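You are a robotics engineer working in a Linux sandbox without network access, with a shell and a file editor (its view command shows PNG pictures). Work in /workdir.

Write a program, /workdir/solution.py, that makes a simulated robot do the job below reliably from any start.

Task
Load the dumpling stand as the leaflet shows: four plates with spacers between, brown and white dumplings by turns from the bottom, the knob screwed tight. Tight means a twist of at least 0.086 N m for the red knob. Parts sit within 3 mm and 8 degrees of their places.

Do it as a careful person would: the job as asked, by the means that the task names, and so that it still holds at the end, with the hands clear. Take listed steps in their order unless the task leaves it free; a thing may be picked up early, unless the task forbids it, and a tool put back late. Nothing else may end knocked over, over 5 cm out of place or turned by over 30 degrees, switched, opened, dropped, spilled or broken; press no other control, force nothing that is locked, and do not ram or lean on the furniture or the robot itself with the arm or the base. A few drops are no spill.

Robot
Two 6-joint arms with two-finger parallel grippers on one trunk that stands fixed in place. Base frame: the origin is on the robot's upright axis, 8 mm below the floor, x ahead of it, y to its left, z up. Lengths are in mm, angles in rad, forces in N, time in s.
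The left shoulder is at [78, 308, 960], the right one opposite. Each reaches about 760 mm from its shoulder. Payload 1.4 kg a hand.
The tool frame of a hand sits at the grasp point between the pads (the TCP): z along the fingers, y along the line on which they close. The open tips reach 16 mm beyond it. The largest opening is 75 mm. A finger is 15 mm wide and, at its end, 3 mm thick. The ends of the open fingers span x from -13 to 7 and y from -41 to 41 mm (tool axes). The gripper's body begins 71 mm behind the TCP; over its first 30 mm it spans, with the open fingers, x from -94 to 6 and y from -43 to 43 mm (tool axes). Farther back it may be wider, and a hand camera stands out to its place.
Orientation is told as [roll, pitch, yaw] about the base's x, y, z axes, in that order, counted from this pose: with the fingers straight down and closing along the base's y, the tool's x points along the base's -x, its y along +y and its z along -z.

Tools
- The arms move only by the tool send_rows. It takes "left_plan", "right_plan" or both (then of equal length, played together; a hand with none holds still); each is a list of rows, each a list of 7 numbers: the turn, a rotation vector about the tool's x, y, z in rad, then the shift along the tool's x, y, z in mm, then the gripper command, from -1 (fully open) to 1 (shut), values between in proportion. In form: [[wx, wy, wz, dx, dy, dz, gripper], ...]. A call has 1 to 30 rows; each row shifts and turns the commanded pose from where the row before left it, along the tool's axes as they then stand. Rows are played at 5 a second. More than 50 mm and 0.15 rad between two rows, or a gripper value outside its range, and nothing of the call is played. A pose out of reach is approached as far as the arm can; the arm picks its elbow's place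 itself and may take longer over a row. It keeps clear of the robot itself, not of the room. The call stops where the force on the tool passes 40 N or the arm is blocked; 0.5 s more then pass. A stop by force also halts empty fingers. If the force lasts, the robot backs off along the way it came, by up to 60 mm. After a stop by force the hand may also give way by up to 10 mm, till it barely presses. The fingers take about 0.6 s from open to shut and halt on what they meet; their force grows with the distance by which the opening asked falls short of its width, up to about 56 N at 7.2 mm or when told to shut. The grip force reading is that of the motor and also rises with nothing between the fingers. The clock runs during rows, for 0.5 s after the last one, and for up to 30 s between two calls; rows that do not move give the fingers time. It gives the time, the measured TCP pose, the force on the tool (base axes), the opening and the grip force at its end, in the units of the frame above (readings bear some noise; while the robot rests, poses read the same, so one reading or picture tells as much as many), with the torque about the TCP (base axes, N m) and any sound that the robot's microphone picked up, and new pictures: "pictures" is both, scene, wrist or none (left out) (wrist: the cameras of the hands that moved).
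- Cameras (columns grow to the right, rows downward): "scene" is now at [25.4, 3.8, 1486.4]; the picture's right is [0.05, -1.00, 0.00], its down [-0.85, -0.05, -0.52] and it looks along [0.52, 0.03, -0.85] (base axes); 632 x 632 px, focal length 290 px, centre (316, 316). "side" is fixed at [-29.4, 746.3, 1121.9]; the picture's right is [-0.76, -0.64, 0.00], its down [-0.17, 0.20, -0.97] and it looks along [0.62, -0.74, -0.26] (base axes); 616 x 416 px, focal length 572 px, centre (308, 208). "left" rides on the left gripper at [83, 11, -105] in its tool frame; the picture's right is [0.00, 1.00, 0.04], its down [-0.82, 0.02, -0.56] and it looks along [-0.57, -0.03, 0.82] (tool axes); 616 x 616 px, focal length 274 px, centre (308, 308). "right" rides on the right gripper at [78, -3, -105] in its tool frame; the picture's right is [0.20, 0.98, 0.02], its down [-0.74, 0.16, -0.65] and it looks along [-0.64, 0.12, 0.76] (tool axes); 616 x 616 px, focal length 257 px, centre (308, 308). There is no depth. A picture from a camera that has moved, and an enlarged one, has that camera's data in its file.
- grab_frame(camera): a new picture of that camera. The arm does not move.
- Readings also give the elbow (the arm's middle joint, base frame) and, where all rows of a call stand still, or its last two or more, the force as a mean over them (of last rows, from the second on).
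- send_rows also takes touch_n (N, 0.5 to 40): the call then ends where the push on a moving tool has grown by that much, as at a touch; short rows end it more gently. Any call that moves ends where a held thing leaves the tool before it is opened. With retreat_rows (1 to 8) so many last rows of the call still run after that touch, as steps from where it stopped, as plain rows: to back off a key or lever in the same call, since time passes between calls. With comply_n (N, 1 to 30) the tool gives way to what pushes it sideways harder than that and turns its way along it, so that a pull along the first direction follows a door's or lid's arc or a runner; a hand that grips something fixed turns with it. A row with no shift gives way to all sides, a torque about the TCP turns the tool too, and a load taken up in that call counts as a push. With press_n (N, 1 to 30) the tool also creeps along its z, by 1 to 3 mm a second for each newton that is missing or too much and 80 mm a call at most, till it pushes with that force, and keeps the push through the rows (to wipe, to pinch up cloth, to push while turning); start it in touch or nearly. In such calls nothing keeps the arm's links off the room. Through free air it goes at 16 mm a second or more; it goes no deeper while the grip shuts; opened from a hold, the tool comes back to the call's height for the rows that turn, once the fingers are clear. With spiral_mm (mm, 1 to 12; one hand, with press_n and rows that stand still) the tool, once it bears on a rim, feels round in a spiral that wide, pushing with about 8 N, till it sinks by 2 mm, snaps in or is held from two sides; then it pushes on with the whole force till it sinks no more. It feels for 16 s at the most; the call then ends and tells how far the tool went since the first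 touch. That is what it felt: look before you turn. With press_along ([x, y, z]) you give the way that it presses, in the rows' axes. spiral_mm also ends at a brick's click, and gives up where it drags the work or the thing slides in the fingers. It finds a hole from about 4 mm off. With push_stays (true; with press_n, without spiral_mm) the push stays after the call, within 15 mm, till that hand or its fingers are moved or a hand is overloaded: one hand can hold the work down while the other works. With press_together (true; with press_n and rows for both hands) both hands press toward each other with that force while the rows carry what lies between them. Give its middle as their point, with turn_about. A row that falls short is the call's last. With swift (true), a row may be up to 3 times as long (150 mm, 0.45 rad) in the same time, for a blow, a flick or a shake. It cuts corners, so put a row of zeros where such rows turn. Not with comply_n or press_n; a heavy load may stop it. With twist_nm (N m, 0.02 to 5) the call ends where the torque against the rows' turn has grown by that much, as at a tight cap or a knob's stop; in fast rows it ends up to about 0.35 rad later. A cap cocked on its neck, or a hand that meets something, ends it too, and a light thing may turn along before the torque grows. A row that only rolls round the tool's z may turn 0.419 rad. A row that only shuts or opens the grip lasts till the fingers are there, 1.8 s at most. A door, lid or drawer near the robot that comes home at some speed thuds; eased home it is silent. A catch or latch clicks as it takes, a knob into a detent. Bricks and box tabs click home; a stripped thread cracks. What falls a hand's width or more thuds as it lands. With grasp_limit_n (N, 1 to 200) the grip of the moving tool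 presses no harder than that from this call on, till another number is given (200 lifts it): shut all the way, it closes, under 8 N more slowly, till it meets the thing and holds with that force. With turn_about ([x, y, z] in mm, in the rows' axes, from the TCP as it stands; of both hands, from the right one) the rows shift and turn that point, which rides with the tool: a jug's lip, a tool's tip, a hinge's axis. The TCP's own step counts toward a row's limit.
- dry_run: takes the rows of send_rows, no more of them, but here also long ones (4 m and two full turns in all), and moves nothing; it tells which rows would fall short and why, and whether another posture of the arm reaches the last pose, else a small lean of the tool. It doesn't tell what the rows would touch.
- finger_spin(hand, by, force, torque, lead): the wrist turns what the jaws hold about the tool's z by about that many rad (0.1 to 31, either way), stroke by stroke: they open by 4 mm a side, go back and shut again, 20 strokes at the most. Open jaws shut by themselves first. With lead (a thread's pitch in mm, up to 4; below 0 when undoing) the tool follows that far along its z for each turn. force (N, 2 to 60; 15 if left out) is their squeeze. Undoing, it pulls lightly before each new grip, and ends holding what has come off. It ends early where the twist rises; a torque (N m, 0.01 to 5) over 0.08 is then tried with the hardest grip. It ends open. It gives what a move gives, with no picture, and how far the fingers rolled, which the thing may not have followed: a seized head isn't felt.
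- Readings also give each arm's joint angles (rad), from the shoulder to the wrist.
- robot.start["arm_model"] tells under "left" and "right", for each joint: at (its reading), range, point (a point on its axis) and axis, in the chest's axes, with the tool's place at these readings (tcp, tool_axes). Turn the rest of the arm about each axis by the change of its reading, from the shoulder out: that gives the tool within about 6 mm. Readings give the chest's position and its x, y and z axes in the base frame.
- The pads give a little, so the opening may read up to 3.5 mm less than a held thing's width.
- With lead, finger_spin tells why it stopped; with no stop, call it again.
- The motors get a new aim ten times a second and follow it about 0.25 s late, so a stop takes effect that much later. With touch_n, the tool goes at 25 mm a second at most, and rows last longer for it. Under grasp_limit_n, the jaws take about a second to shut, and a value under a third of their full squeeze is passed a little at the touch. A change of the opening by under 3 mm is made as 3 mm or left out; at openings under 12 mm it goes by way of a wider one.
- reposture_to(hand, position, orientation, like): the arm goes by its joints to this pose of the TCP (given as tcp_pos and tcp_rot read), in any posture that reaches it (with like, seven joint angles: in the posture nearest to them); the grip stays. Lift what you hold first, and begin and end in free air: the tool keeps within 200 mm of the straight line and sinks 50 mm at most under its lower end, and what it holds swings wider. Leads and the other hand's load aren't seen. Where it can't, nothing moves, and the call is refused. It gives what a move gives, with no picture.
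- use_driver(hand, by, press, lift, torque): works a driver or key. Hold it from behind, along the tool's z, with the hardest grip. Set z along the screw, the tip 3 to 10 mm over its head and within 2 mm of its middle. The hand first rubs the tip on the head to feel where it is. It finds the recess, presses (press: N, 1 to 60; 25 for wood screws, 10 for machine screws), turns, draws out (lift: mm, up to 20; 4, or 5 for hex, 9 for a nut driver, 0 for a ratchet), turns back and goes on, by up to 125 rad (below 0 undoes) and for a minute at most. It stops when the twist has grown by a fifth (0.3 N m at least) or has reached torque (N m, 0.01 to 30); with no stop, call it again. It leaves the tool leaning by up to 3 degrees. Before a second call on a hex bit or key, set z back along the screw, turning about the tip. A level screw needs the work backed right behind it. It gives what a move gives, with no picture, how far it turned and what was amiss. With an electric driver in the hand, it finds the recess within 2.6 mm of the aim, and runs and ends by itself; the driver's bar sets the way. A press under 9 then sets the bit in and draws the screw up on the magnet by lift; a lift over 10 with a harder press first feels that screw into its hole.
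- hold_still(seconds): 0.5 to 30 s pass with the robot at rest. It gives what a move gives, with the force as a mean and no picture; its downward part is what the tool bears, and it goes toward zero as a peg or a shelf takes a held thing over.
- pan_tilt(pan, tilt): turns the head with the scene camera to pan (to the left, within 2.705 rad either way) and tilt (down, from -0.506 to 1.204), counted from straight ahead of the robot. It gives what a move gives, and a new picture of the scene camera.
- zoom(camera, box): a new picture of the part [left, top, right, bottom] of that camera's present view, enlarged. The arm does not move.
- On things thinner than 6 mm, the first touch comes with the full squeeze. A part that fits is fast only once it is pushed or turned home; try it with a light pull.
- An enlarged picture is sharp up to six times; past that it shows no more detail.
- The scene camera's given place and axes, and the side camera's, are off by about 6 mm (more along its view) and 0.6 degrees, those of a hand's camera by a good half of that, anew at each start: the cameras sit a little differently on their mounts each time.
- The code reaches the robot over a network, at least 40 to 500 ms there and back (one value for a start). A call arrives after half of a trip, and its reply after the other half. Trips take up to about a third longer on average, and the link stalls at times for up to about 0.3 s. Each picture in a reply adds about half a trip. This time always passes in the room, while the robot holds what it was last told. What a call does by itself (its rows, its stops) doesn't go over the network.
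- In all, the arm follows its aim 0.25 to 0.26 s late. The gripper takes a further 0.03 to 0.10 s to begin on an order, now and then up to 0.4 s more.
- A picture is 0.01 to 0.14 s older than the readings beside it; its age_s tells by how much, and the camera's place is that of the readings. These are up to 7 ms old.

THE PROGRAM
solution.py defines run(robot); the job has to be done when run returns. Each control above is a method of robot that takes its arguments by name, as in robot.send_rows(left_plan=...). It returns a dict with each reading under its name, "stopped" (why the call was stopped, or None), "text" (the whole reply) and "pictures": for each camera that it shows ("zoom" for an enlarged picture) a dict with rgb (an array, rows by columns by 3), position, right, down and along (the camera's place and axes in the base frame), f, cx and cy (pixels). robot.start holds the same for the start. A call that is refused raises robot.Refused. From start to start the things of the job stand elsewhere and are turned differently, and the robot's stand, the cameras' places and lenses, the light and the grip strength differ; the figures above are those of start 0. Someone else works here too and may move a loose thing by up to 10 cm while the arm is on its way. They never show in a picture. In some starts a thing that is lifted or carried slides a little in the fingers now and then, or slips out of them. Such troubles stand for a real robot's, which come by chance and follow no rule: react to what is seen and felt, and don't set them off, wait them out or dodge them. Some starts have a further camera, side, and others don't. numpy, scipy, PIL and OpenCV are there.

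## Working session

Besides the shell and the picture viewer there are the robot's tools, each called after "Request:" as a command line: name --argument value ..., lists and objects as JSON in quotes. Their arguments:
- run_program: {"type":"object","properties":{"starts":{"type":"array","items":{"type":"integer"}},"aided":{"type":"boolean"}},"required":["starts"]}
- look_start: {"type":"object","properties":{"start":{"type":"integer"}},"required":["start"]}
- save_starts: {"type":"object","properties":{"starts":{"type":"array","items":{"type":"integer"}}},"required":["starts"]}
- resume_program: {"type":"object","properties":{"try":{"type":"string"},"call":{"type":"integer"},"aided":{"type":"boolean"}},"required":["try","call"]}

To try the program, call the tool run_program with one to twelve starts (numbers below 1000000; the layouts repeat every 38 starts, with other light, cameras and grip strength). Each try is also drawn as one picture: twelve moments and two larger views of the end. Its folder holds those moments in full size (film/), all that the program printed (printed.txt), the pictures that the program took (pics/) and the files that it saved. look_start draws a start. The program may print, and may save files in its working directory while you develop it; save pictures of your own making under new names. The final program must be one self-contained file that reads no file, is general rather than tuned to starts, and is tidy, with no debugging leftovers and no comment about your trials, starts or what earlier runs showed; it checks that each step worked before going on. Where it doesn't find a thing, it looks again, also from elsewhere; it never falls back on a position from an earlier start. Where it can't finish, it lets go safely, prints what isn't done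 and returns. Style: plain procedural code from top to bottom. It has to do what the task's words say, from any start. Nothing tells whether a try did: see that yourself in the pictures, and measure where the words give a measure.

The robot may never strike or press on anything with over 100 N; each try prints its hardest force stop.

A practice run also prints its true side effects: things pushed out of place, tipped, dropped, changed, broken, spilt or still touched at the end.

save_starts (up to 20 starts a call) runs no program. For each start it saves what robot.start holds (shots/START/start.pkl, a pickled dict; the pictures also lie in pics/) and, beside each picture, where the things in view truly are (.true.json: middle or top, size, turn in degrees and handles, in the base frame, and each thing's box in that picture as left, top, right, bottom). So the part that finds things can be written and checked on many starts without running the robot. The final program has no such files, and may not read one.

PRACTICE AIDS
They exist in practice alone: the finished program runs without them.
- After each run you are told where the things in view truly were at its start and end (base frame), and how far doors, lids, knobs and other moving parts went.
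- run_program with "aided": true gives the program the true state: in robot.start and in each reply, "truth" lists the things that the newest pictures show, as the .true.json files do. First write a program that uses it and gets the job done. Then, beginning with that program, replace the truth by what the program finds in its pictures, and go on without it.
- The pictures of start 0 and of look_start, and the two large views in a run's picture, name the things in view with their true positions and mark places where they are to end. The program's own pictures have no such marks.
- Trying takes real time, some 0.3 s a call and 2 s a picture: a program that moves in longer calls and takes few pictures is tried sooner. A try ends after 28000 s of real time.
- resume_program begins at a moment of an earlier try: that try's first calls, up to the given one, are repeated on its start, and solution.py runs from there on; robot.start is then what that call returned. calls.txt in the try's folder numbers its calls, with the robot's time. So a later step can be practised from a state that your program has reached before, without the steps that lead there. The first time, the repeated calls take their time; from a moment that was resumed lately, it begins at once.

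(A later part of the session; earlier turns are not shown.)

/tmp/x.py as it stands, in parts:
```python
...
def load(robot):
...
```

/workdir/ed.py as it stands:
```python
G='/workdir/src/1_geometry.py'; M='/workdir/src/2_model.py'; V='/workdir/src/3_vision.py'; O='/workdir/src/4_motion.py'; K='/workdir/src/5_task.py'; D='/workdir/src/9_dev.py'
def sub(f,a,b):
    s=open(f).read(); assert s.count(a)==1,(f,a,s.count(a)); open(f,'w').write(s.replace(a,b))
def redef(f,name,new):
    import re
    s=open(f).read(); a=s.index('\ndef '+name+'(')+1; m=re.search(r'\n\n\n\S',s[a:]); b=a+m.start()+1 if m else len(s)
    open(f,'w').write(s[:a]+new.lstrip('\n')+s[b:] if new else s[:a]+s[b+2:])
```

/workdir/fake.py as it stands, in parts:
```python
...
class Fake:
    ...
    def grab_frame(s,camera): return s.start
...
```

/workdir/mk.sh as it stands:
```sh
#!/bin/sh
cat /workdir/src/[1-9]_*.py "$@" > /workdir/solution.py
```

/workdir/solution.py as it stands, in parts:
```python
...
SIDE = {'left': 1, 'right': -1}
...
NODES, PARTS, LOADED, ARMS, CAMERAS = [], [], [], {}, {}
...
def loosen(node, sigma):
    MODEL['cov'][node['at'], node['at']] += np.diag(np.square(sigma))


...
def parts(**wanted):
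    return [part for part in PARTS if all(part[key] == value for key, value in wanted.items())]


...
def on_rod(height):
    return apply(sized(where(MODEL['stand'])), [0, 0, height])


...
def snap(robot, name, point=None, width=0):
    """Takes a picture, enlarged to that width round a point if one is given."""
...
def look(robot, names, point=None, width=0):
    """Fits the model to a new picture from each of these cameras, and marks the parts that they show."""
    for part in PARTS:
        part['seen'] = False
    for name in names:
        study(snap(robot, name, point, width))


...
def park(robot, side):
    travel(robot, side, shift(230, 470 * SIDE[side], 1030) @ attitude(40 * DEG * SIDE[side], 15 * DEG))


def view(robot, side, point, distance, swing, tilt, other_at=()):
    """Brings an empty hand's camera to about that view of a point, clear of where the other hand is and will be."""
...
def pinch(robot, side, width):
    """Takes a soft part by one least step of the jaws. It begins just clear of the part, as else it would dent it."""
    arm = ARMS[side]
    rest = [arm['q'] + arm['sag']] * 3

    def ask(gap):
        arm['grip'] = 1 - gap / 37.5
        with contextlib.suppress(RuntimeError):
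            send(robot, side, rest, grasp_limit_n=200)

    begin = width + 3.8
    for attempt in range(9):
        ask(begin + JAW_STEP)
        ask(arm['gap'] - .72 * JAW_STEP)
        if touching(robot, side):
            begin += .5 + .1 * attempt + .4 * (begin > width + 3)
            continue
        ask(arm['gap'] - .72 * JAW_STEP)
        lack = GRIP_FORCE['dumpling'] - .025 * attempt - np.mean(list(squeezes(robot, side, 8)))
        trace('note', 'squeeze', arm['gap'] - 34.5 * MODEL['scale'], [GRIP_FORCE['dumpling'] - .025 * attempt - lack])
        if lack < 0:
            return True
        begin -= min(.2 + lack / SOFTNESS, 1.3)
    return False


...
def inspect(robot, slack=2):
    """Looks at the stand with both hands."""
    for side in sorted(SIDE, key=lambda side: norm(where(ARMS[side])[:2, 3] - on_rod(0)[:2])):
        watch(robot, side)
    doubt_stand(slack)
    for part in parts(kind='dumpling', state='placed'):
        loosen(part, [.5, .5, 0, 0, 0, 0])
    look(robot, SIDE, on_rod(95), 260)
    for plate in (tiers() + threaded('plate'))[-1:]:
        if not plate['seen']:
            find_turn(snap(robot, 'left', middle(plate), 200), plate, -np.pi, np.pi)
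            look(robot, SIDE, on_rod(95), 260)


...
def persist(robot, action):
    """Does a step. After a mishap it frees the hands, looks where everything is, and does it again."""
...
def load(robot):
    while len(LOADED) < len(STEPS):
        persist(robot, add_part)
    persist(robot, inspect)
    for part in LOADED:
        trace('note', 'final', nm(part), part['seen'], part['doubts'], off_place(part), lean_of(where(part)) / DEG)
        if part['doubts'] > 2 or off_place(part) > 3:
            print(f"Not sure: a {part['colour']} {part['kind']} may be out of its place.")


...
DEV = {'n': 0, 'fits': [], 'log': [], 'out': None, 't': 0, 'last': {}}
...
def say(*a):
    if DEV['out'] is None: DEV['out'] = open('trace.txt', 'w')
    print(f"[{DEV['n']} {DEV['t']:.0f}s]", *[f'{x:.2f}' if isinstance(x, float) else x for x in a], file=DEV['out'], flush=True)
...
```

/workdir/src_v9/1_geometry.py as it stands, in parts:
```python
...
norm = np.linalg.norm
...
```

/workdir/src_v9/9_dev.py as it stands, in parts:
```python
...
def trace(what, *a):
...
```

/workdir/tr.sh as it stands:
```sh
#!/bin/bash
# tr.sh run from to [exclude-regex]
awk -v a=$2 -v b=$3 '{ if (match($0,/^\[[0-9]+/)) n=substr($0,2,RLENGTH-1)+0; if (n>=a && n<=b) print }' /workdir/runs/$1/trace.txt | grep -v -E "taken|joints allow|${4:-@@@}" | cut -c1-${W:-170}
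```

Request:
resume_program --try "060_start90" --call 1504 --aided true

```text
start 90: the program ran to its end; ended at 2159 s after 20 calls; force stops 0; side effects: none; picture: runs/061_start90/film.png
truly, at the start (base frame, mm): stand foot middle [467.0, -103.0, 848.0], turned -76.0 degrees; steamer plate middle [496.0, 87.0, 765.0], turned -49.0 degrees; brown dumpling middle [520.0, -423.0, 775.0], turned 160.0 degrees; brown dumpling middle [434.0, -423.0, 775.0], turned -23.0 degrees; brown dumpling middle [365.0, -431.0, 775.0], turned -25.0 degrees; black spacer middle [351.0, -33.0, 764.0], turned -3.0 degrees; steamer plate middle [494.0, 252.0, 765.0], turned -142.0 degrees; white dumpling middle [513.0, -303.0, 775.0], turned -123.0 degrees; white dumpling middle [425.0, -301.0, 775.0], turned -120.0 degrees; white dumpling middle [358.0, -309.0, 775.0], turned 62.0 degrees; black spacer middle [344.0, -77.0, 764.0], turned 134.0 degrees; steamer plate middle [346.0, 96.0, 765.0], turned -79.0 degrees; brown dumpling middle [507.0, -353.0, 775.0], turned 27.0 degrees; brown dumpling middle [432.0, -357.0, 775.0], turned -23.0 degrees; brown dumpling middle [369.0, -362.0, 775.0], turned -34.0 degrees; black spacer middle [346.0, -145.0, 764.0], turned 5.0 degrees
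truly, at the end (base frame, mm): stand foot middle [466.0, -101.0, 848.0], turned -79.0 degrees; steamer plate middle [467.0, -101.0, 827.0], turned -134.0 degrees; brown dumpling middle [503.0, -91.0, 881.0], turned 42.0 degrees; brown dumpling middle [503.0, -90.0, 791.0], turned -133.0 degrees; brown dumpling middle [458.0, -140.0, 791.0], turned 63.0 degrees; black spacer middle [467.0, -101.0, 805.0], turned -85.0 degrees; steamer plate middle [466.0, -102.0, 782.0], turned 108.0 degrees; white dumpling middle [436.0, -76.0, 926.0], turned -106.0 degrees; white dumpling middle [458.0, -140.0, 836.0], turned -105.0 degrees; white dumpling middle [459.0, -138.0, 926.0], turned 60.0 degrees; black spacer middle [467.0, -101.0, 849.0], turned 123.0 degrees; steamer plate middle [466.0, -102.0, 917.0], turned 108.0 degrees; brown dumpling middle [456.0, -139.0, 881.0], turned 29.0 degrees; brown dumpling middle [437.0, -77.0, 791.0], turned -39.0 degrees; brown dumpling middle [438.0, -76.0, 881.0], turned -62.0 degrees; black spacer middle [467.0, -101.0, 894.0], turned -26.0 degrees
[ 466. -102.  782.] 108.0 br@17(-0.2 -0.0) br@-101(-0.3 0.1) br@139(-0.8 0.8)
[ 467. -101.  827.] -134.0 wh@-102(0.9 0.7)
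[ 466. -102.  917.] 108.0 wh@139(0.6 0.7) wh@-101(-2.5 0.7)
[('br5', 18, np.float64(0.6)), ('br6', -102, np.float64(0.5)), ('br7', -105, np.float64(0.6)), ('br8', 15, np.float64(0.8)), ('br9', 139, np.float64(0.9)), ('br10', 137, np.float64(0.9)), ('wh11', -102, np.float64(0.7)), ('wh12', 134, np.float64(0.9)), ('wh13', 18, np.float64(0.9)), ('wh14', 22, np.float64(3.8)), ('wh15', 138, np.float64(0.4)), ('wh16', -103, np.float64(1.6))]
```

```bash
cd /workdir; cat > hist.py <<'EOF'
import pickle,glob,sys,numpy as np
d='runs/'+sys.argv[1]
log=pickle.load(open(d+'/log.pkl','rb'))
last={}
for i,(n,k,r) in enumerate(log):
    if i<int(sys.argv[2]): continue
    T=r.get('truth') or []
    for p in [t for t in T if 'plate' in t['name'] and t['centre'][2]>float(sys.argv[3])]:
        s=max(p['size'][:2])/138; c=np.array(p['centre'])
        for t in T:
            v=np.array(t['centre'])-c
            if 'dumpling' in t['name'] and 0<v[2]<20 and np.hypot(*v[:2])<70 and p['tilt']<2:
                b=np.degrees(np.arctan2(v[1],v[0])); a=(b-p['yaw']-30+60)%120-60
                key=round((b-p['yaw']-30)/120)%3; val=(round(np.hypot(*v[:2])-40*s,1),round(np.radians(a)*40*s,1),t['tilt'],round((t['yaw']-p['yaw'])%360))
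                if last.get(key)!=val: last.setdefault('h%d'%key,[]).append('%d:(%.1f %.1f T%d y%d)'%(i,*val))
                last[key]=val
for k in last:
    if isinstance(k,str): print(k,s,*last[k])
EOF
python3 hist.py 060_start90 1000 910; grep -E "STEP (1[5-9]|20)" runs/060_start90/trace.txt | cut -c1-40 | tr '\n' ' '
```

```text
h0 0.9782608695652174 1102:(-0.7 -1.1 T0 y144) 1105:(0.3 0.9 T1 y144) 1106:(0.1 -0.5 T0 y144) 1107:(-0.7 -1.1 T0 y145) 1112:(0.1 -0.5 T1 y145) 1181:(0.1 -0.5 T0 y145) 1275:(-0.7 -1.1 T0 y145) 1285:(0.1 -0.5 T0 y145) 1341:(0.1 0.2 T0 y146) 1352:(-0.7 -0.5 T0 y146) 1419:(0.1 0.2 T0 y146) 1420:(-0.7 -0.5 T0 y146) 1447:(0.1 0.2 T0 y146) 1475:(-0.5 1.0 T0 y146) 1477:(0.1 0.2 T0 y146) 1479:(-0.5 1.0 T0 y146) 1490:(0.1 0.2 T0 y146) 1492:(0.1 0.2 T0 y145) 1494:(-0.5 1.7 T0 y146) 1498:(0.1 0.9 T0 y146) 1500:(-0.2 0.1 T0 y146) 1502:(-0.8 0.8 T0 y146) 1503:(0.6 0.7 T0 y146)
h1 0.9782608695652174 1166:(-0.9 0.7 T0 y312) 1169:(-0.8 -0.3 T1 y313) 1170:(-0.8 -0.3 T1 y312) 1171:(-0.7 -1.3 T1 y313) 1175:(0.3 -1.2 T1 y313) 1176:(-0.9 0.7 T1 y313) 1177:(-0.8 -0.3 T1 y313) 1178:(0.2 -0.2 T1 y313) 1181:(0.3 -1.2 T0 y313) 1215:(-0.7 -1.3 T0 y313) 1217:(0.3 -1.2 T0 y313) 1341:(0.3 -0.5 T0 y314) 1407:(0.3 -0.5 T0 y313) 1424:(-0.7 -0.7 T0 y313) 1432:(0.3 -0.5 T0 y313) 1439:(-0.7 -0.7 T0 y313) 1440:(0.3 -0.5 T0 y313) 1441:(-0.7 -0.7 T0 y313) 1447:(-0.5 -1.7 T0 y313) 1462:(0.3 -0.5 T0 y313) 1465:(-0.5 -1.7 T0 y313) 1475:(0.5 -1.5 T0 y313) 1477:(-0.5 -1.7 T0 y313) 1479:(0.5 -1.5 T0 y313) 1494:(-1.8 0.9 T0 y312) 1498:(-2.8 0.7 T0 y312) 1500:(-2.5 0.7 T0 y312)
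[936 1298s] STEP 15 plate steel [] [971 1345s] STEP 16 dumpling white [] [1035 1423s] STEP 17 dumpling white [] [1118 1538s] STEP 18 dumpling white [] [1186 1616s] STEP 19 knob red [] [1233 1685s] STEP 20 0 [] [1246 1708s] STEP 20 1 [] [1259 1731s] STEP 20 2 [] [1272 1754s] STEP 20 3 [] [1285 1776s] STEP 20 4 [] [1299 1800s] STEP 20 5 [] [1312 1823s] STEP 20 6 [] [1325 1846s] STEP 20 7 [] [1338 1868s] STEP 20 8 [] [1351 1891s] STEP 20 9 [] [1364 1914s] STEP 20 10 [] [1377 1937s] STEP 20 11 [] [1393 1962s] STEP 20 12 [] [1406 1985s] STEP 20 13 [] [1419 2008s] STEP 20 14 [] [1432 2031s] STEP 20 15 [] [1462 2066s] STEP 20 16 [] [1489 2100s] STEP 20 17 [] [1504 2118s] STEP 20 [('wh16', 2.1)] 
```

```bash
cd /workdir; grep "NOTE strokes" runs/060_start90/trace.txt; W=200 ./tr.sh 060_start90 1432 1505 "TRUTH|final|seek| settle|look" | cut -c1-170 | grep -v "drive.* [0-9] \[" ; ls runs/060_start90/o149*.jpg runs/060_start90/o150*.jpg
```

```text
[1221 1663s] NOTE strokes right 50.00 [ 89.22 -40.78]
[1432 2031s] NOTE gap 28.60 30.26 27.00
[1432 2031s] STEP 20 15 []
[1434 2032s] NOTE knob turned 74.22 along 0.10 level 179.01 lean 0.04 M [-0.1, 0.06, 0.01]
[1436 2034s] NOTE knob turned 59.22 along -0.04 level 179.00 lean 0.01 M [-0.01, 0.18, 0.05]
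[1438 2037s] NOTE knob turned 44.22 along 0.02 level 179.00 lean 0.01 M [-0.08, 0.11, 0.03]
[1440 2039s] NOTE knob turned 29.22 along -0.06 level 178.96 lean 0.03 M [0.01, 0.14, 0.06]
[1442 2041s] NOTE knob turned 14.22 along 0.01 level 178.82 lean 0.01 M [0.05, -0.01, 0.06]
[1444 2043s] NOTE knob turned -0.78 along 0.03 level 178.67 lean 0.01 M [0.11, 0.06, 0.04]
[1446 2045s] NOTE knob turned -15.78 along -0.02 level 178.52 lean 0.02 M [0.01, 0.05, 0.06]
[1448 2048s] NOTE knob turned -30.78 along 0.02 level 178.55 lean 0.03 M [-0.09, -0.08, 0.0]
[1450 2050s] NOTE knob turned -40.78 along 0.03 level 178.49 lean 0.01 M [0.1, 0.01, 0.02]
[1453 2058s]   drive right 22 [-1  1 -1  1  1 -1] [ 2.1  2.6 -2.5  8.8 -2.7 -5.1] F [-2.6, 0.4, -0.6] gap 59.50
[1462 2066s] NOTE gap 29.40 30.27 27.50
[1462 2066s] STEP 20 16 []
[1464 2068s] NOTE knob turned 74.22 along -0.06 level 178.69 lean 0.09 M [-0.08, 0.3, 0.02]
[1466 2070s] NOTE knob turned 59.22 along 0.11 level 178.68 lean 0.01 M [0.04, -0.04, 0.03]
[1468 2072s] NOTE knob turned 44.22 along 0.05 level 178.67 lean 0.03 M [0.03, -0.12, 0.02]
[1470 2075s] NOTE knob turned 29.22 along -0.07 level 178.62 lean 0.00 M [0.0, 0.07, 0.02]
[1472 2077s] NOTE knob turned 14.22 along -0.00 level 178.58 lean 0.03 M [0.0, -0.05, 0.02]
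[1474 2079s] NOTE knob turned -0.78 along 0.02 level 178.47 lean 0.04 M [-0.02, 0.09, 0.02]
[1476 2081s] NOTE knob turned -15.78 along 0.03 level 178.38 lean 0.05 M [0.09, -0.04, -0.01]
[1478 2083s] NOTE knob turned -30.78 along -0.11 level 178.38 lean 0.04 M [0.05, -0.16, 0.05]
[1480 2085s] NOTE knob turned -40.78 along 0.12 level 178.27 lean 0.05 M [-0.05, 0.05, 0.03]
[1483 2094s]   drive right 22 [-1  1 -1  1  1 -1] [-0.3 -1.8  9.8 -4.6 -2.1 -4.5] F [-3.5, -0.4, -1.6] gap 60.30
[1489 2100s] NOTE gap 29.10 30.27 27.90
[1489 2100s] STEP 20 17 []
[1491 2101s] NOTE knob turned 74.22 along 0.06 level 178.32 lean 0.05 M [-0.09, 0.03, 0.04]
[1493 2104s] NOTE knob turned 59.22 along 0.30 level 178.35 lean 0.02 M [-0.01, 0.16, 0.03]
[1495 2106s] NOTE knob turned 44.22 along 0.21 level 178.32 lean 0.04 M [-0.02, -0.01, 0.02]
[1497 2108s] NOTE knob turned 29.22 along 0.09 level 178.29 lean 0.04 M [-0.07, -0.01, 0.09]
[1499 2110s] NOTE knob turned 14.22 along 0.19 level 178.26 lean 0.17 M [0.09, -0.02, 0.33]
[1501 2112s] NOTE knob turned -0.78 along 2.60 level 178.16 lean 0.30 M [0.11, 0.03, 0.4]
[1504 2118s]   drive right 10 [ 1 -1 -1  1 -1  1] [-1.   0.8  0.7  6.8  0.   0.7] F [-0.2, -1.1, -0.3] gap 38.20
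[1504 2118s] STEP 20 [('wh16', 2.1)]
[1505 2122s]   drive right 13 [-1  1 -1  1  1 -1] [-1.1 -8.8  5.1 -0.4 -1.7  1.7] F [-0.6, 1.4, -0.7] gap 74.90
runs/060_start90/o1491.jpg
runs/060_start90/o1493.jpg
runs/060_start90/o1495.jpg
runs/060_start90/o1497.jpg
runs/060_start90/o1499.jpg
runs/060_start90/o1501.jpg
runs/060_start90/o1507.jpg
runs/060_start90/o1508.jpg
```

```bash
cd /workdir; python3 - <<'EOF'
import cv2,numpy as np
ims=[cv2.imread(f'runs/060_start90/o{n}.jpg') for n in (1491,1493,1495,1497,1499,1501)]
ims=[cv2.resize(i,(560,560)) for i in ims]
cv2.imwrite('/tmp/m.png',np.vstack([np.hstack(ims[:3]),np.hstack(ims[3:])]))
EOF
sed -n '/^FINGER/,/^def /p;/^HAND/,/^def /p' src/1_geometry.py | head -30
```

```text
FINGER = [(7, 16, 3), (-5, 16, 3), (7, -50, 27), (7, -65, 27), (-91, -50, 25), (-93, -65, 27)]
FINGERTIP = [((-3, 37.5, 16), (5, 37.5, 16)), ((6.7, 38.1, 15.7), (6.7, 39.9, 15.7)), ((7, 40.2, 13.5), (7, 43, -2.5))]
HAND = [box((-93, 6), (-45, 45), (-65, -90)), box((-75, -13), (-31, 31), (-90, -200)),
HAND = [box((-93, 6), (-45, 45), (-65, -90)), box((-75, -13), (-31, 31), (-90, -200)),
        box((-20, 80), (-12, 12), (-110, -130))]
        box((-20, 80), (-12, 12), (-110, -130))]
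WRIST = box((-30, 104), (-36, 36), (-30, 75))
WRIST = box((-30, 104), (-36, 36), (-30, 75))
FOREARM = box((0, 245), (-36, 36), (25, 95))
FOREARM = box((0, 245), (-36, 36), (25, 95))
```

View /tmp/m.png

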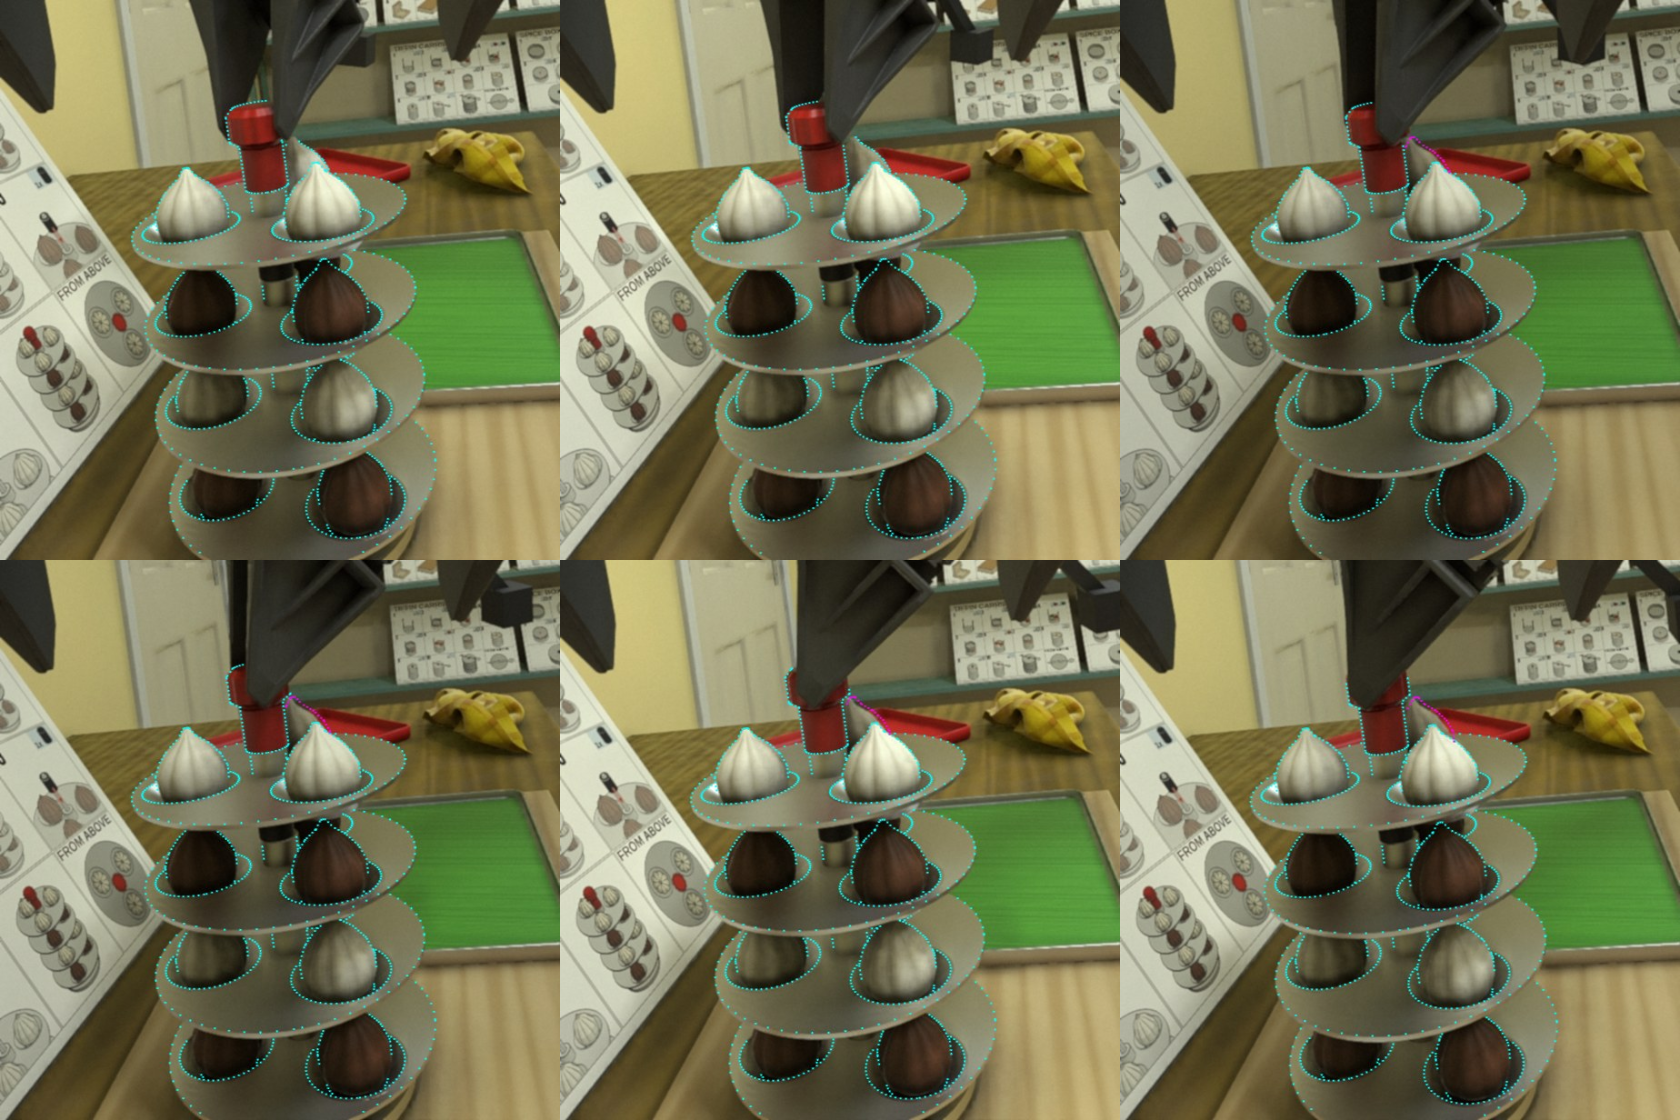

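```bash
cd /workdir; python3 - <<'EOF'
import pickle
L=pickle.load(open('runs/060_start90/log.pkl','rb'))
for i in list(range(1460,1505)):
    n,kw,r=L[i]
    T=r.get('truth') or []
    s=' '.join('%s%s y%s t%s'%(t['name'][:3],[int(x) for x in t['centre']],int(t['yaw']),int(t['tilt'])) for t in T if t['centre'][2]>910)
    if n=='send_rows': print(i,r['right_tcp_pos'],r['right_ft_force'],r['right_finger_gap'],s if i>1486 else '')
EOF
grep -n -E "^(BUN|PROFILES|HEIGHT|MIDDLE|RADIUS|WELL|ROD|COLLAR)" -A3 src/1_geometry.py | head -40
```

```text
1460 [462.6, -103.6, 982.1] [-0.1, 0.0, -0.2] 59.5 
1461 [463.0, -103.9, 982.4] [0.7, -0.2, 0.4] 59.5 
1462 [463.5, -103.5, 982.3] [0.3, 0.3, 0.1] 29.4 
1463 [460.3, -102.8, 984.3] [3.1, 0.4, 6.9] 29.1 
1465 [458.2, -101.2, 986.8] [0.2, -0.5, 6.8] 29.1 
1467 [456.0, -99.0, 988.7] [-0.3, -0.7, 7.2] 29.1 
1469 [454.0, -96.4, 989.2] [1.7, -0.2, 6.5] 29.1 
1471 [453.5, -92.9, 987.1] [-0.5, -2.0, 4.4] 29.1 
1473 [453.3, -90.2, 984.8] [-1.3, -2.1, 5.0] 29.1 
1475 [453.8, -87.5, 981.0] [-1.2, -1.1, 6.2] 29.1 
1477 [454.8, -85.3, 976.2] [-2.7, -3.5, 5.2] 29.1 
1479 [455.1, -84.4, 972.9] [-0.7, -2.2, 4.0] 29.1 
1481 [455.9, -86.0, 975.9] [2.5, 1.2, 2.1] 29.1 
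1482 [455.7, -85.8, 975.9] [1.7, 0.9, 1.3] 60.3 
1483 [466.2, -107.3, 981.5] [-3.5, -0.4, -1.6] 60.3 
1487 [464.5, -104.6, 980.7] [0.5, 0.1, 0.2] 60.3 whi[436, -80, 926] y-102 t0 whi[460, -142, 926] y65 t0 ste[467, -103, 917] y112 t0
1488 [464.9, -105.1, 980.7] [-0.6, 1.3, -0.4] 60.3 whi[436, -80, 926] y-102 t0 whi[460, -142, 926] y65 t0 ste[467, -103, 917] y112 t0
1489 [464.3, -103.9, 980.9] [0.4, 0.1, 0.1] 29.1 whi[436, -80, 926] y-102 t0 whi[460, -142, 926] y65 t0 ste[467, -103, 917] y112 t0
1490 [460.6, -103.5, 982.5] [1.1, 0.3, 5.7] 29.1 whi[436, -79, 926] y-102 t0 whi[460, -142, 926] y65 t0 ste[467, -103, 917] y112 t0
1492 [457.7, -101.8, 986.0] [2.2, 0.7, 5.2] 29.1 whi[436, -79, 926] y-103 t0 whi[460, -142, 926] y65 t0 ste[467, -103, 917] y112 t0
1494 [455.7, -99.3, 987.7] [0.9, 0.2, 7.1] 29.1 whi[436, -80, 926] y-103 t0 whi[462, -140, 926] y63 t0 ste[467, -103, 917] y111 t0
1496 [454.1, -96.6, 987.8] [-0.3, -0.4, 7.5] 29.1 whi[436, -80, 926] y-103 t0 whi[462, -140, 926] y63 t0 ste[467, -103, 917] y111 t0
1498 [453.8, -92.7, 986.1] [-2.9, -3.2, 7.0] 29.1 whi[436, -79, 926] y-103 t0 whi[462, -139, 926] y63 t0 ste[467, -103, 917] y111 t0
1500 [452.8, -87.8, 983.8] [-2.3, -3.1, 6.8] 29.1 whi[437, -75, 926] y-106 t0 whi[459, -137, 926] y60 t0 ste[466, -101, 917] y108 t0
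1502 [454.0, -89.3, 986.6] [-1.6, -1.1, 3.4] 29.1 whi[437, -76, 926] y-106 t0 whi[459, -137, 926] y60 t0 ste[466, -101, 917] y108 t0
1503 [453.8, -89.1, 986.7] [0.1, -0.2, 1.8] 38.2 whi[436, -76, 926] y-106 t0 whi[459, -138, 926] y60 t0 ste[466, -102, 917] y108 t0
1504 [411.2, -86.9, 1028.0] [-0.2, -1.1, -0.3] 38.2 whi[436, -76, 926] y-106 t0 whi[459, -138, 926] y60 t0 ste[466, -102, 917] y108 t0
151:ROD_TOP, THREAD_END, COLLAR_TOP, WELL_RING, WELL_FLOOR, TRAY_FLOOR, TRAY_RIM = 195, 177.5, 15.6, 40, 2.8, 4, 14
152:HEIGHT = {'stand': ROD_TOP, 'plate': 24, 'spacer': 22, 'knob': 42.2, 'dumpling': 36.6}
153:RADIUS = {'stand': 56.5, 'plate': 69, 'spacer': 9, 'knob': 15.5, 'dumpling': 18}
154:MIDDLE = {'stand': 6, 'plate': 11, 'spacer': 11, 'knob': 23, 'dumpling': 14}
155-ROUGHNESS = {'stand': .15, 'plate': .2, 'spacer': .15, 'knob': .45, 'dumpling': .55}
156:WELLS = [turn(2, k * 120 * DEG) @ shift(WELL_RING, 0, 0) for k in range(3)]
157-
158-# Turned profiles as (radius, height, mark). A ring marked 1 shows as a silhouette, 2 as a ridge, 3 as a groove.
159:BUN = [(0, 0, 0), (13, 0, 1), (16.1, 3.1, 1), (17.8, 8.3, 1), (18, 14.5, 1), (15.5, 20.7, 1), (10.5, 27, 1),
160-       (4.4, 32.1, 1), (1.4, 36.6, 1), (0, 36.6, 0)]
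161:PROFILES = {
162-    'stand': [((0, 0, 0), [(0, 0, 0), (56.5, 0, 1), (56.5, 6.3, 2), (13, 8.5, 3), (11.1, 15.6, 2), (4, 15.6, 0),
163-                           (4, 191, 1), (2, 195, 1), (0, 195, 0)])],
164-    'plate': [((0, 0, 0), [(0, 10, 0), (69, 10, 0), (69, 11, 2), (9, 11, 0), (9, 23.7, 2), (4.6, 24, 2),
```

```bash
cd /workdir; cat > jumps.py <<'EOF'
import pickle,glob,sys,numpy as np,re
tot=0
for pre in sys.argv[1:]:
  for d in sorted(glob.glob(f'runs/{pre}*')):
    try: log=pickle.load(open(d+'/log.pkl','rb'))
    except Exception: continue
    steps=[(int(l[1:].split()[0]),l.split('STEP')[1].split()[0]) for l in open(d+'/trace.txt') if ' STEP ' in l]
    if not steps or steps[0][0]>2: continue
    H={}; z0=None; tot+=1
    for i,(n,k,r) in enumerate(log):
        T=r.get('truth') or []
        for t in T:
            if t['name']=='stand foot': st=np.array(t['centre']); sc=t['size'][2]/195
        for p in [t for t in T if 'plate' in t['name']]:
            s=max(p['size'][:2])/138; c=np.array(p['centre'])
            if np.hypot(*(c-st)[:2])>8: continue
            for t in T:
                v=np.array(t['centre'])-c
                if 'dumpling' in t['name'] and 7.5<v[2]<10.5 and np.hypot(*v[:2])<70 and p['tilt']<2:
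                    b=np.degrees(np.arctan2(v[1],v[0])); a=(b-p['yaw']-30+60)%120-60
                    key=(round((c[2]-st[2]+70*s)/46/s),round((b-p['yaw']-30)/120)%3); val=(np.hypot(*v[:2])-40*s,np.radians(a)*40*s)
                    h=H.setdefault(key,[])
                    if not h or h[-1][1:]!=val: h.append((i,*val))
    for key,h in H.items():
        h=np.array(h); best=(0,0)
        for j in range(2,len(h)-1):
            a,b=h[max(0,j-6):j,1:].mean(0),h[j:j+6,1:].mean(0)
            if np.linalg.norm(a-b)>best[0]: best=(np.linalg.norm(a-b),j,a,b)
        if best[0]>1.7: print(d[5:],key,'call',h[best[1]-1:best[1]+1,0],'step',[s for c,s in steps if c<=h[best[1],0]][-1],best[2].round(1),best[3].round(1),'end',h[-4:,1:].mean(0).round(1))
print(tot)
EOF
python3 jumps.py 060 059 057 05[0-6] 04 | cut -c1-150
```

```text
060_start81 (0, 1) call [261. 262.] step 3 [ 1.3 -1.2] [-0.6  0. ] end [-0.8  0.2]
060_start85 (0, 1) call [220. 728.] step 12 [-0.5  0.9] [-0.6 -0.9] end [-0.6 -0.9]
060_start90 (3, 1) call [1479. 1494.] step 20 [-0.  -1.4] [-2.3  0.8] end [-1.6  0.2]
060_start93 (1, 2) call [456. 467.] step 7 [0.8 0.7] [-0.8 -0. ] end [-0.8  0.1]
059_start77 (0, 0) call [113. 117.] step 1 [1.1 1.8] [-0.8  0.6] end [-1.4  1.1]
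059_start78 (1, 1) call [546. 555.] step 8 [-0.6 -1. ] [0.1 1.2] end [-0.7  1.3]
059_start79 (2, 1) call [661. 666.] step 11 [1.1 1. ] [-0.4 -0.8] end [-0.6 -1.3]
059_start80 (2, 2) call [705. 772.] step 12 [ 0.5 -0.8] [0.3 1.3] end [0.1 1. ]
059_start86 (2, 0) call [1026. 1040.] step 13 [-0.4 -1. ] [-0.3  0.7] end [-0.2 -0.3]
059_start86 (2, 1) call [1157. 1162.] step 13 [ 2.2 -1.4] [-0.2 -2.1] end [-0.   0.6]
059_start89 (0, 1) call [121. 279.] step 5 [-1.2  0.7] [ 0.9 -0.8] end [ 1.2 -0.4]
059_start90 (2, 1) call [1155. 1198.] step 13 [-0.3 -2.8] [ 0.8 -0.6] end [-1.1  0.5]
059_start90 (2, 0) call [1394. 1395.] step 13 [ 1.2 -1.6] [0.2 0.3] end [-1.1  0.1]
059_start90 (3, 2) call [1791. 1798.] step 18 [-0.9 -0.2] [-1.1  2.6] end [-2.3  1.4]
059_start90 (3, 1) call [1810. 1868.] step 18 [ 1.4 -0.9] [-3.1  1.1] end [0.8 0.4]
059_start95 (0, 0) call [195. 197.] step 2 [1.1 2. ] [0.  0.1] end [-0.2  0.2]
050_start20 (1, 1) call [707. 710.] step 12 [ 0.5 -0.6] [-1.2 -2.3] end [-1.3 -2.4]
050_start20 (2, 0) call [709. 760.] step 12 [ 1.  -0.2] [1.1 2. ] end [1.6 2.4]
050_start22 (2, 1) call [969. 972.] step 13 [-0.6  3.1] [-2.2 -0.6] end [-2.4  0.2]
050_start22 (2, 2) call [749. 781.] step 12 [0.2 1.8] [ 1.  -1.4] end [-1.1  1. ]
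050_start23 (0, 0) call [133. 145.] step 2 [-0.1  0.1] [1.2 1.3] end [1.4 1.2]
050_start23 (0, 1) call [227. 230.] step 2 [0.8 1.8] [0.1 0.2] end [0.6 0.4]
050_start24 (0, 2) call [223. 224.] step 2 [-0.6  1.6] [-0.8 -0.2] end [-0.8 -0.2]
050_start24 (0, 0) call [ 270. 1288.] step 20 [-0.3 -0.4] [-1.6  1.8] end [-1.5  1.6]
050_start27 (0, 2) call [134. 139.] step 1 [0.4 0.9] [-0.9 -1.4] end [-0.7 -0.6]
050_start53 (1, 2) call [388. 451.] step 7 [ 0.2 -0.1] [-2.6 -1.7] end [-2.4 -1.5]
050_start53 (2, 2) call [759. 804.] step 13 [ 0.9 -0.4] [ 0.5 -2.8] end [ 0.6 -1.6]
050_start53 (2, 1) call [865. 868.] step 13 [ 1.1 -2.1] [-0.1  0.5] end [-0.4  1. ]
050_start53 (3, 2) call [1097. 1145.] step 18 [ 0.3 -0.4] [-2.6 -1.7] end [-2.2 -1.7]
050_start83 (0, 0) call [109. 112.] step 1 [0.6 1.4] [-1.2 -1. ] end [-1.3 -0.9]
050_start88 (0, 0) call [185. 187.] step 2 [-0.3  0.5] [-1.  -1.7] end [-0.5  0. ]
054_start25 (2, 0) call [911. 915.] step 13 [-0.6  1.1] [ 0.3 -2.6] end [-0.4 -1.3]
054_start25 (3, 1) call [1838. 1910.] step 20 [-0.4 -1.1] [-0.5  0.7] end [-0.8  0.7]
054_start58 (0, 2) call [143. 144.] step 1 [1.3 1.5] [ 0.5 -0. ] end [0.9 0.1]
054_start59 (0, 2) call [115. 116.] step 1 [-0.2  1.8] [-0.6 -0.8] end [-1.9 -0.9]
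054_start60 (3, 2) call [1132. 1143.] step 18 [ 1.1 -0.2] [-0.8 -0.3] end [-1.  -1.1]
054_start61 (1, 1) call [677. 686.] step 8 [ 0.1 -1.3] [-1.   0.4] end [-0.5  0. ]
054_start62 (1, 0) call [554. 570.] step 8 [1.4 1.6] [-0.8  2.8] end [-1.8  1.7]
054_start65 (1, 0) call [605. 667.] step 7 [-2.1 -1.4] [-0.2  0.6] end [-0.5  1. ]
044_start38 (2, 1) call [802. 803.] step 12 [-0.6  1.2] [ 1.3 -1.6] end [ 1.1 -1.5]
044_start39 (0, 2) call [253. 257.] step 3 [ 1.1 -1.5] [-0.3  0.7] end [-0.3  0.7]
044_start44 (2, 1) call [671. 729.] step 12 [-0.3 -0.9] [0.6 1.9] end [0.5 1.7]
044_start47 (2, 0) call [1299. 1301.] step 20 [1.4 2.8] [-0.4  2.6] end [0.6 2.7]
044_start47 (3, 0) call [902. 914.] step 17 [-0.6 -0.2] [0.6 1.2] end [-0.5  1.5]
044_start51 (1, 1) call [410. 411.] step 7 [0.2 1.6] [-0.3 -1.2] end [-0.9 -0.9]
044_start53 (1, 2) call [493. 544.] step 8 [ 1.1 -2.1] [-0.5 -2.6] end [-0.5 -2.5]
044_start53 (2, 2) call [685. 726.] step 12 [0.8 0.4] [-1.2 -2. ] end [-1.1 -1.7]
044_start55 (2, 2) call [715. 916.] step 17 [0.6 0.4] [ 0.4 -1.5] end [ 0.4 -1.4]
044_start56 (3, 2) call [1502. 1506.] step 20 [-0.6  0.6] [-1.3 -1.5] end [-1.  -1.5]
72
```

```bash
cd /workdir; cat > /tmp/e.py <<'EOF'
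from ed import *
sub(K,"""    for part in parts(kind='dumpling', state='placed'):
        loosen(part, [.5, .5, 0, 0, 0, 0])
    look(robot, SIDE, on_rod(95), 260)
""","""    for part in LOADED[-5:]:
        loosen(part, np.array([.5, .5, 0, 0, 0, 0]) * (part['kind'] == 'dumpling'))
    look(robot, SIDE, on_rod(95), 260)
""")
sub(K,"""    persist(robot, inspect)
""","""    for part in parts(kind='dumpling'):
        loosen(part, [.8, .8, 0, 0, 0, 0])
    persist(robot, inspect)
""")
sub(K,"begin += .5 + .1 * attempt + .4 * (begin > width + 3)","begin += 1.2 if begin > width + 3 else .6")
EOF
PYTHONPATH=. python3 /tmp/e.py; cat > /tmp/x_all.py <<'EOF'
_load = load
def load(robot):
    _load(robot)
    seen={}
    for side in SIDE:
        for swing,tilt,d in ((70,60,260),(50,70,260),(90,50,260),(0,60,250)):
            try: view(robot, side, on_rod(90), d, swing, tilt)
            except RuntimeError as e: say(e); continue
            r=robot.grab_frame(camera=side)
            for t in r['truth']: seen[(t['name'],tuple(np.round(np.array(t['centre'])/3)))]=t
        park(robot, side)
    for z in (30,75,120,165):
        snap(robot,'scene',on_rod(z),100)
        for t in DEV['log'][-1][2]['truth']: seen[(t['name'],tuple(np.round(np.array(t['centre'])/3)))]=t
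    T=list(seen.values())
    for p in sorted([t for t in T if 'plate' in t['name']],key=lambda t:t['centre'][2]):
        s=max(p['size'][:2])/138; c=np.array(p['centre']); o=[]
        for t in T:
            v=np.array(t['centre'])-c
            if 'dumpling' in t['name'] and 0<v[2]<20 and np.hypot(*v[:2])<70:
                b=np.degrees(np.arctan2(v[1],v[0])); a=(b-p['yaw']-30+60)%120-60
                o.append('%s@%d(%.1f %.1f)'%(t['name'][:2],b,np.hypot(*v[:2])-40*s,np.radians(a)*40*s))
        say('ENDTRUE',c,p['yaw']%120,*o)
EOF
./mk.sh; python3 -m py_compile solution.py; sed -n '/^def pinch/,/^def clamp/p' solution.py
```

```text
def pinch(robot, side, width):
    """Takes a soft part by one least step of the jaws. It begins just clear of the part, as else it would dent it."""
    arm = ARMS[side]
    rest = [arm['q'] + arm['sag']] * 3

    def ask(gap):
        arm['grip'] = 1 - gap / 37.5
        with contextlib.suppress(RuntimeError):
            send(robot, side, rest, grasp_limit_n=200)

    begin = width + 3.8
    for attempt in range(9):
        ask(begin + JAW_STEP)
        ask(arm['gap'] - .72 * JAW_STEP)
        if touching(robot, side):
            begin += 1.2 if begin > width + 3 else .6
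            continue
        ask(arm['gap'] - .72 * JAW_STEP)
        lack = GRIP_FORCE['dumpling'] - .025 * attempt - np.mean(list(squeezes(robot, side, 8)))
        trace('note', 'squeeze', arm['gap'] - 34.5 * MODEL['scale'], [GRIP_FORCE['dumpling'] - .025 * attempt - lack])
        if lack < 0:
            return True
        begin -= min(.2 + lack / SOFTNESS, 1.3)
    return False


def clamp(robot, side, kind):
```

```bash
cd /workdir; ./mk.sh /tmp/x_all.py; python3 -m py_compile solution.py; rm -rf src_v10; cp -r src src_v10
```

```text
(no output)
```

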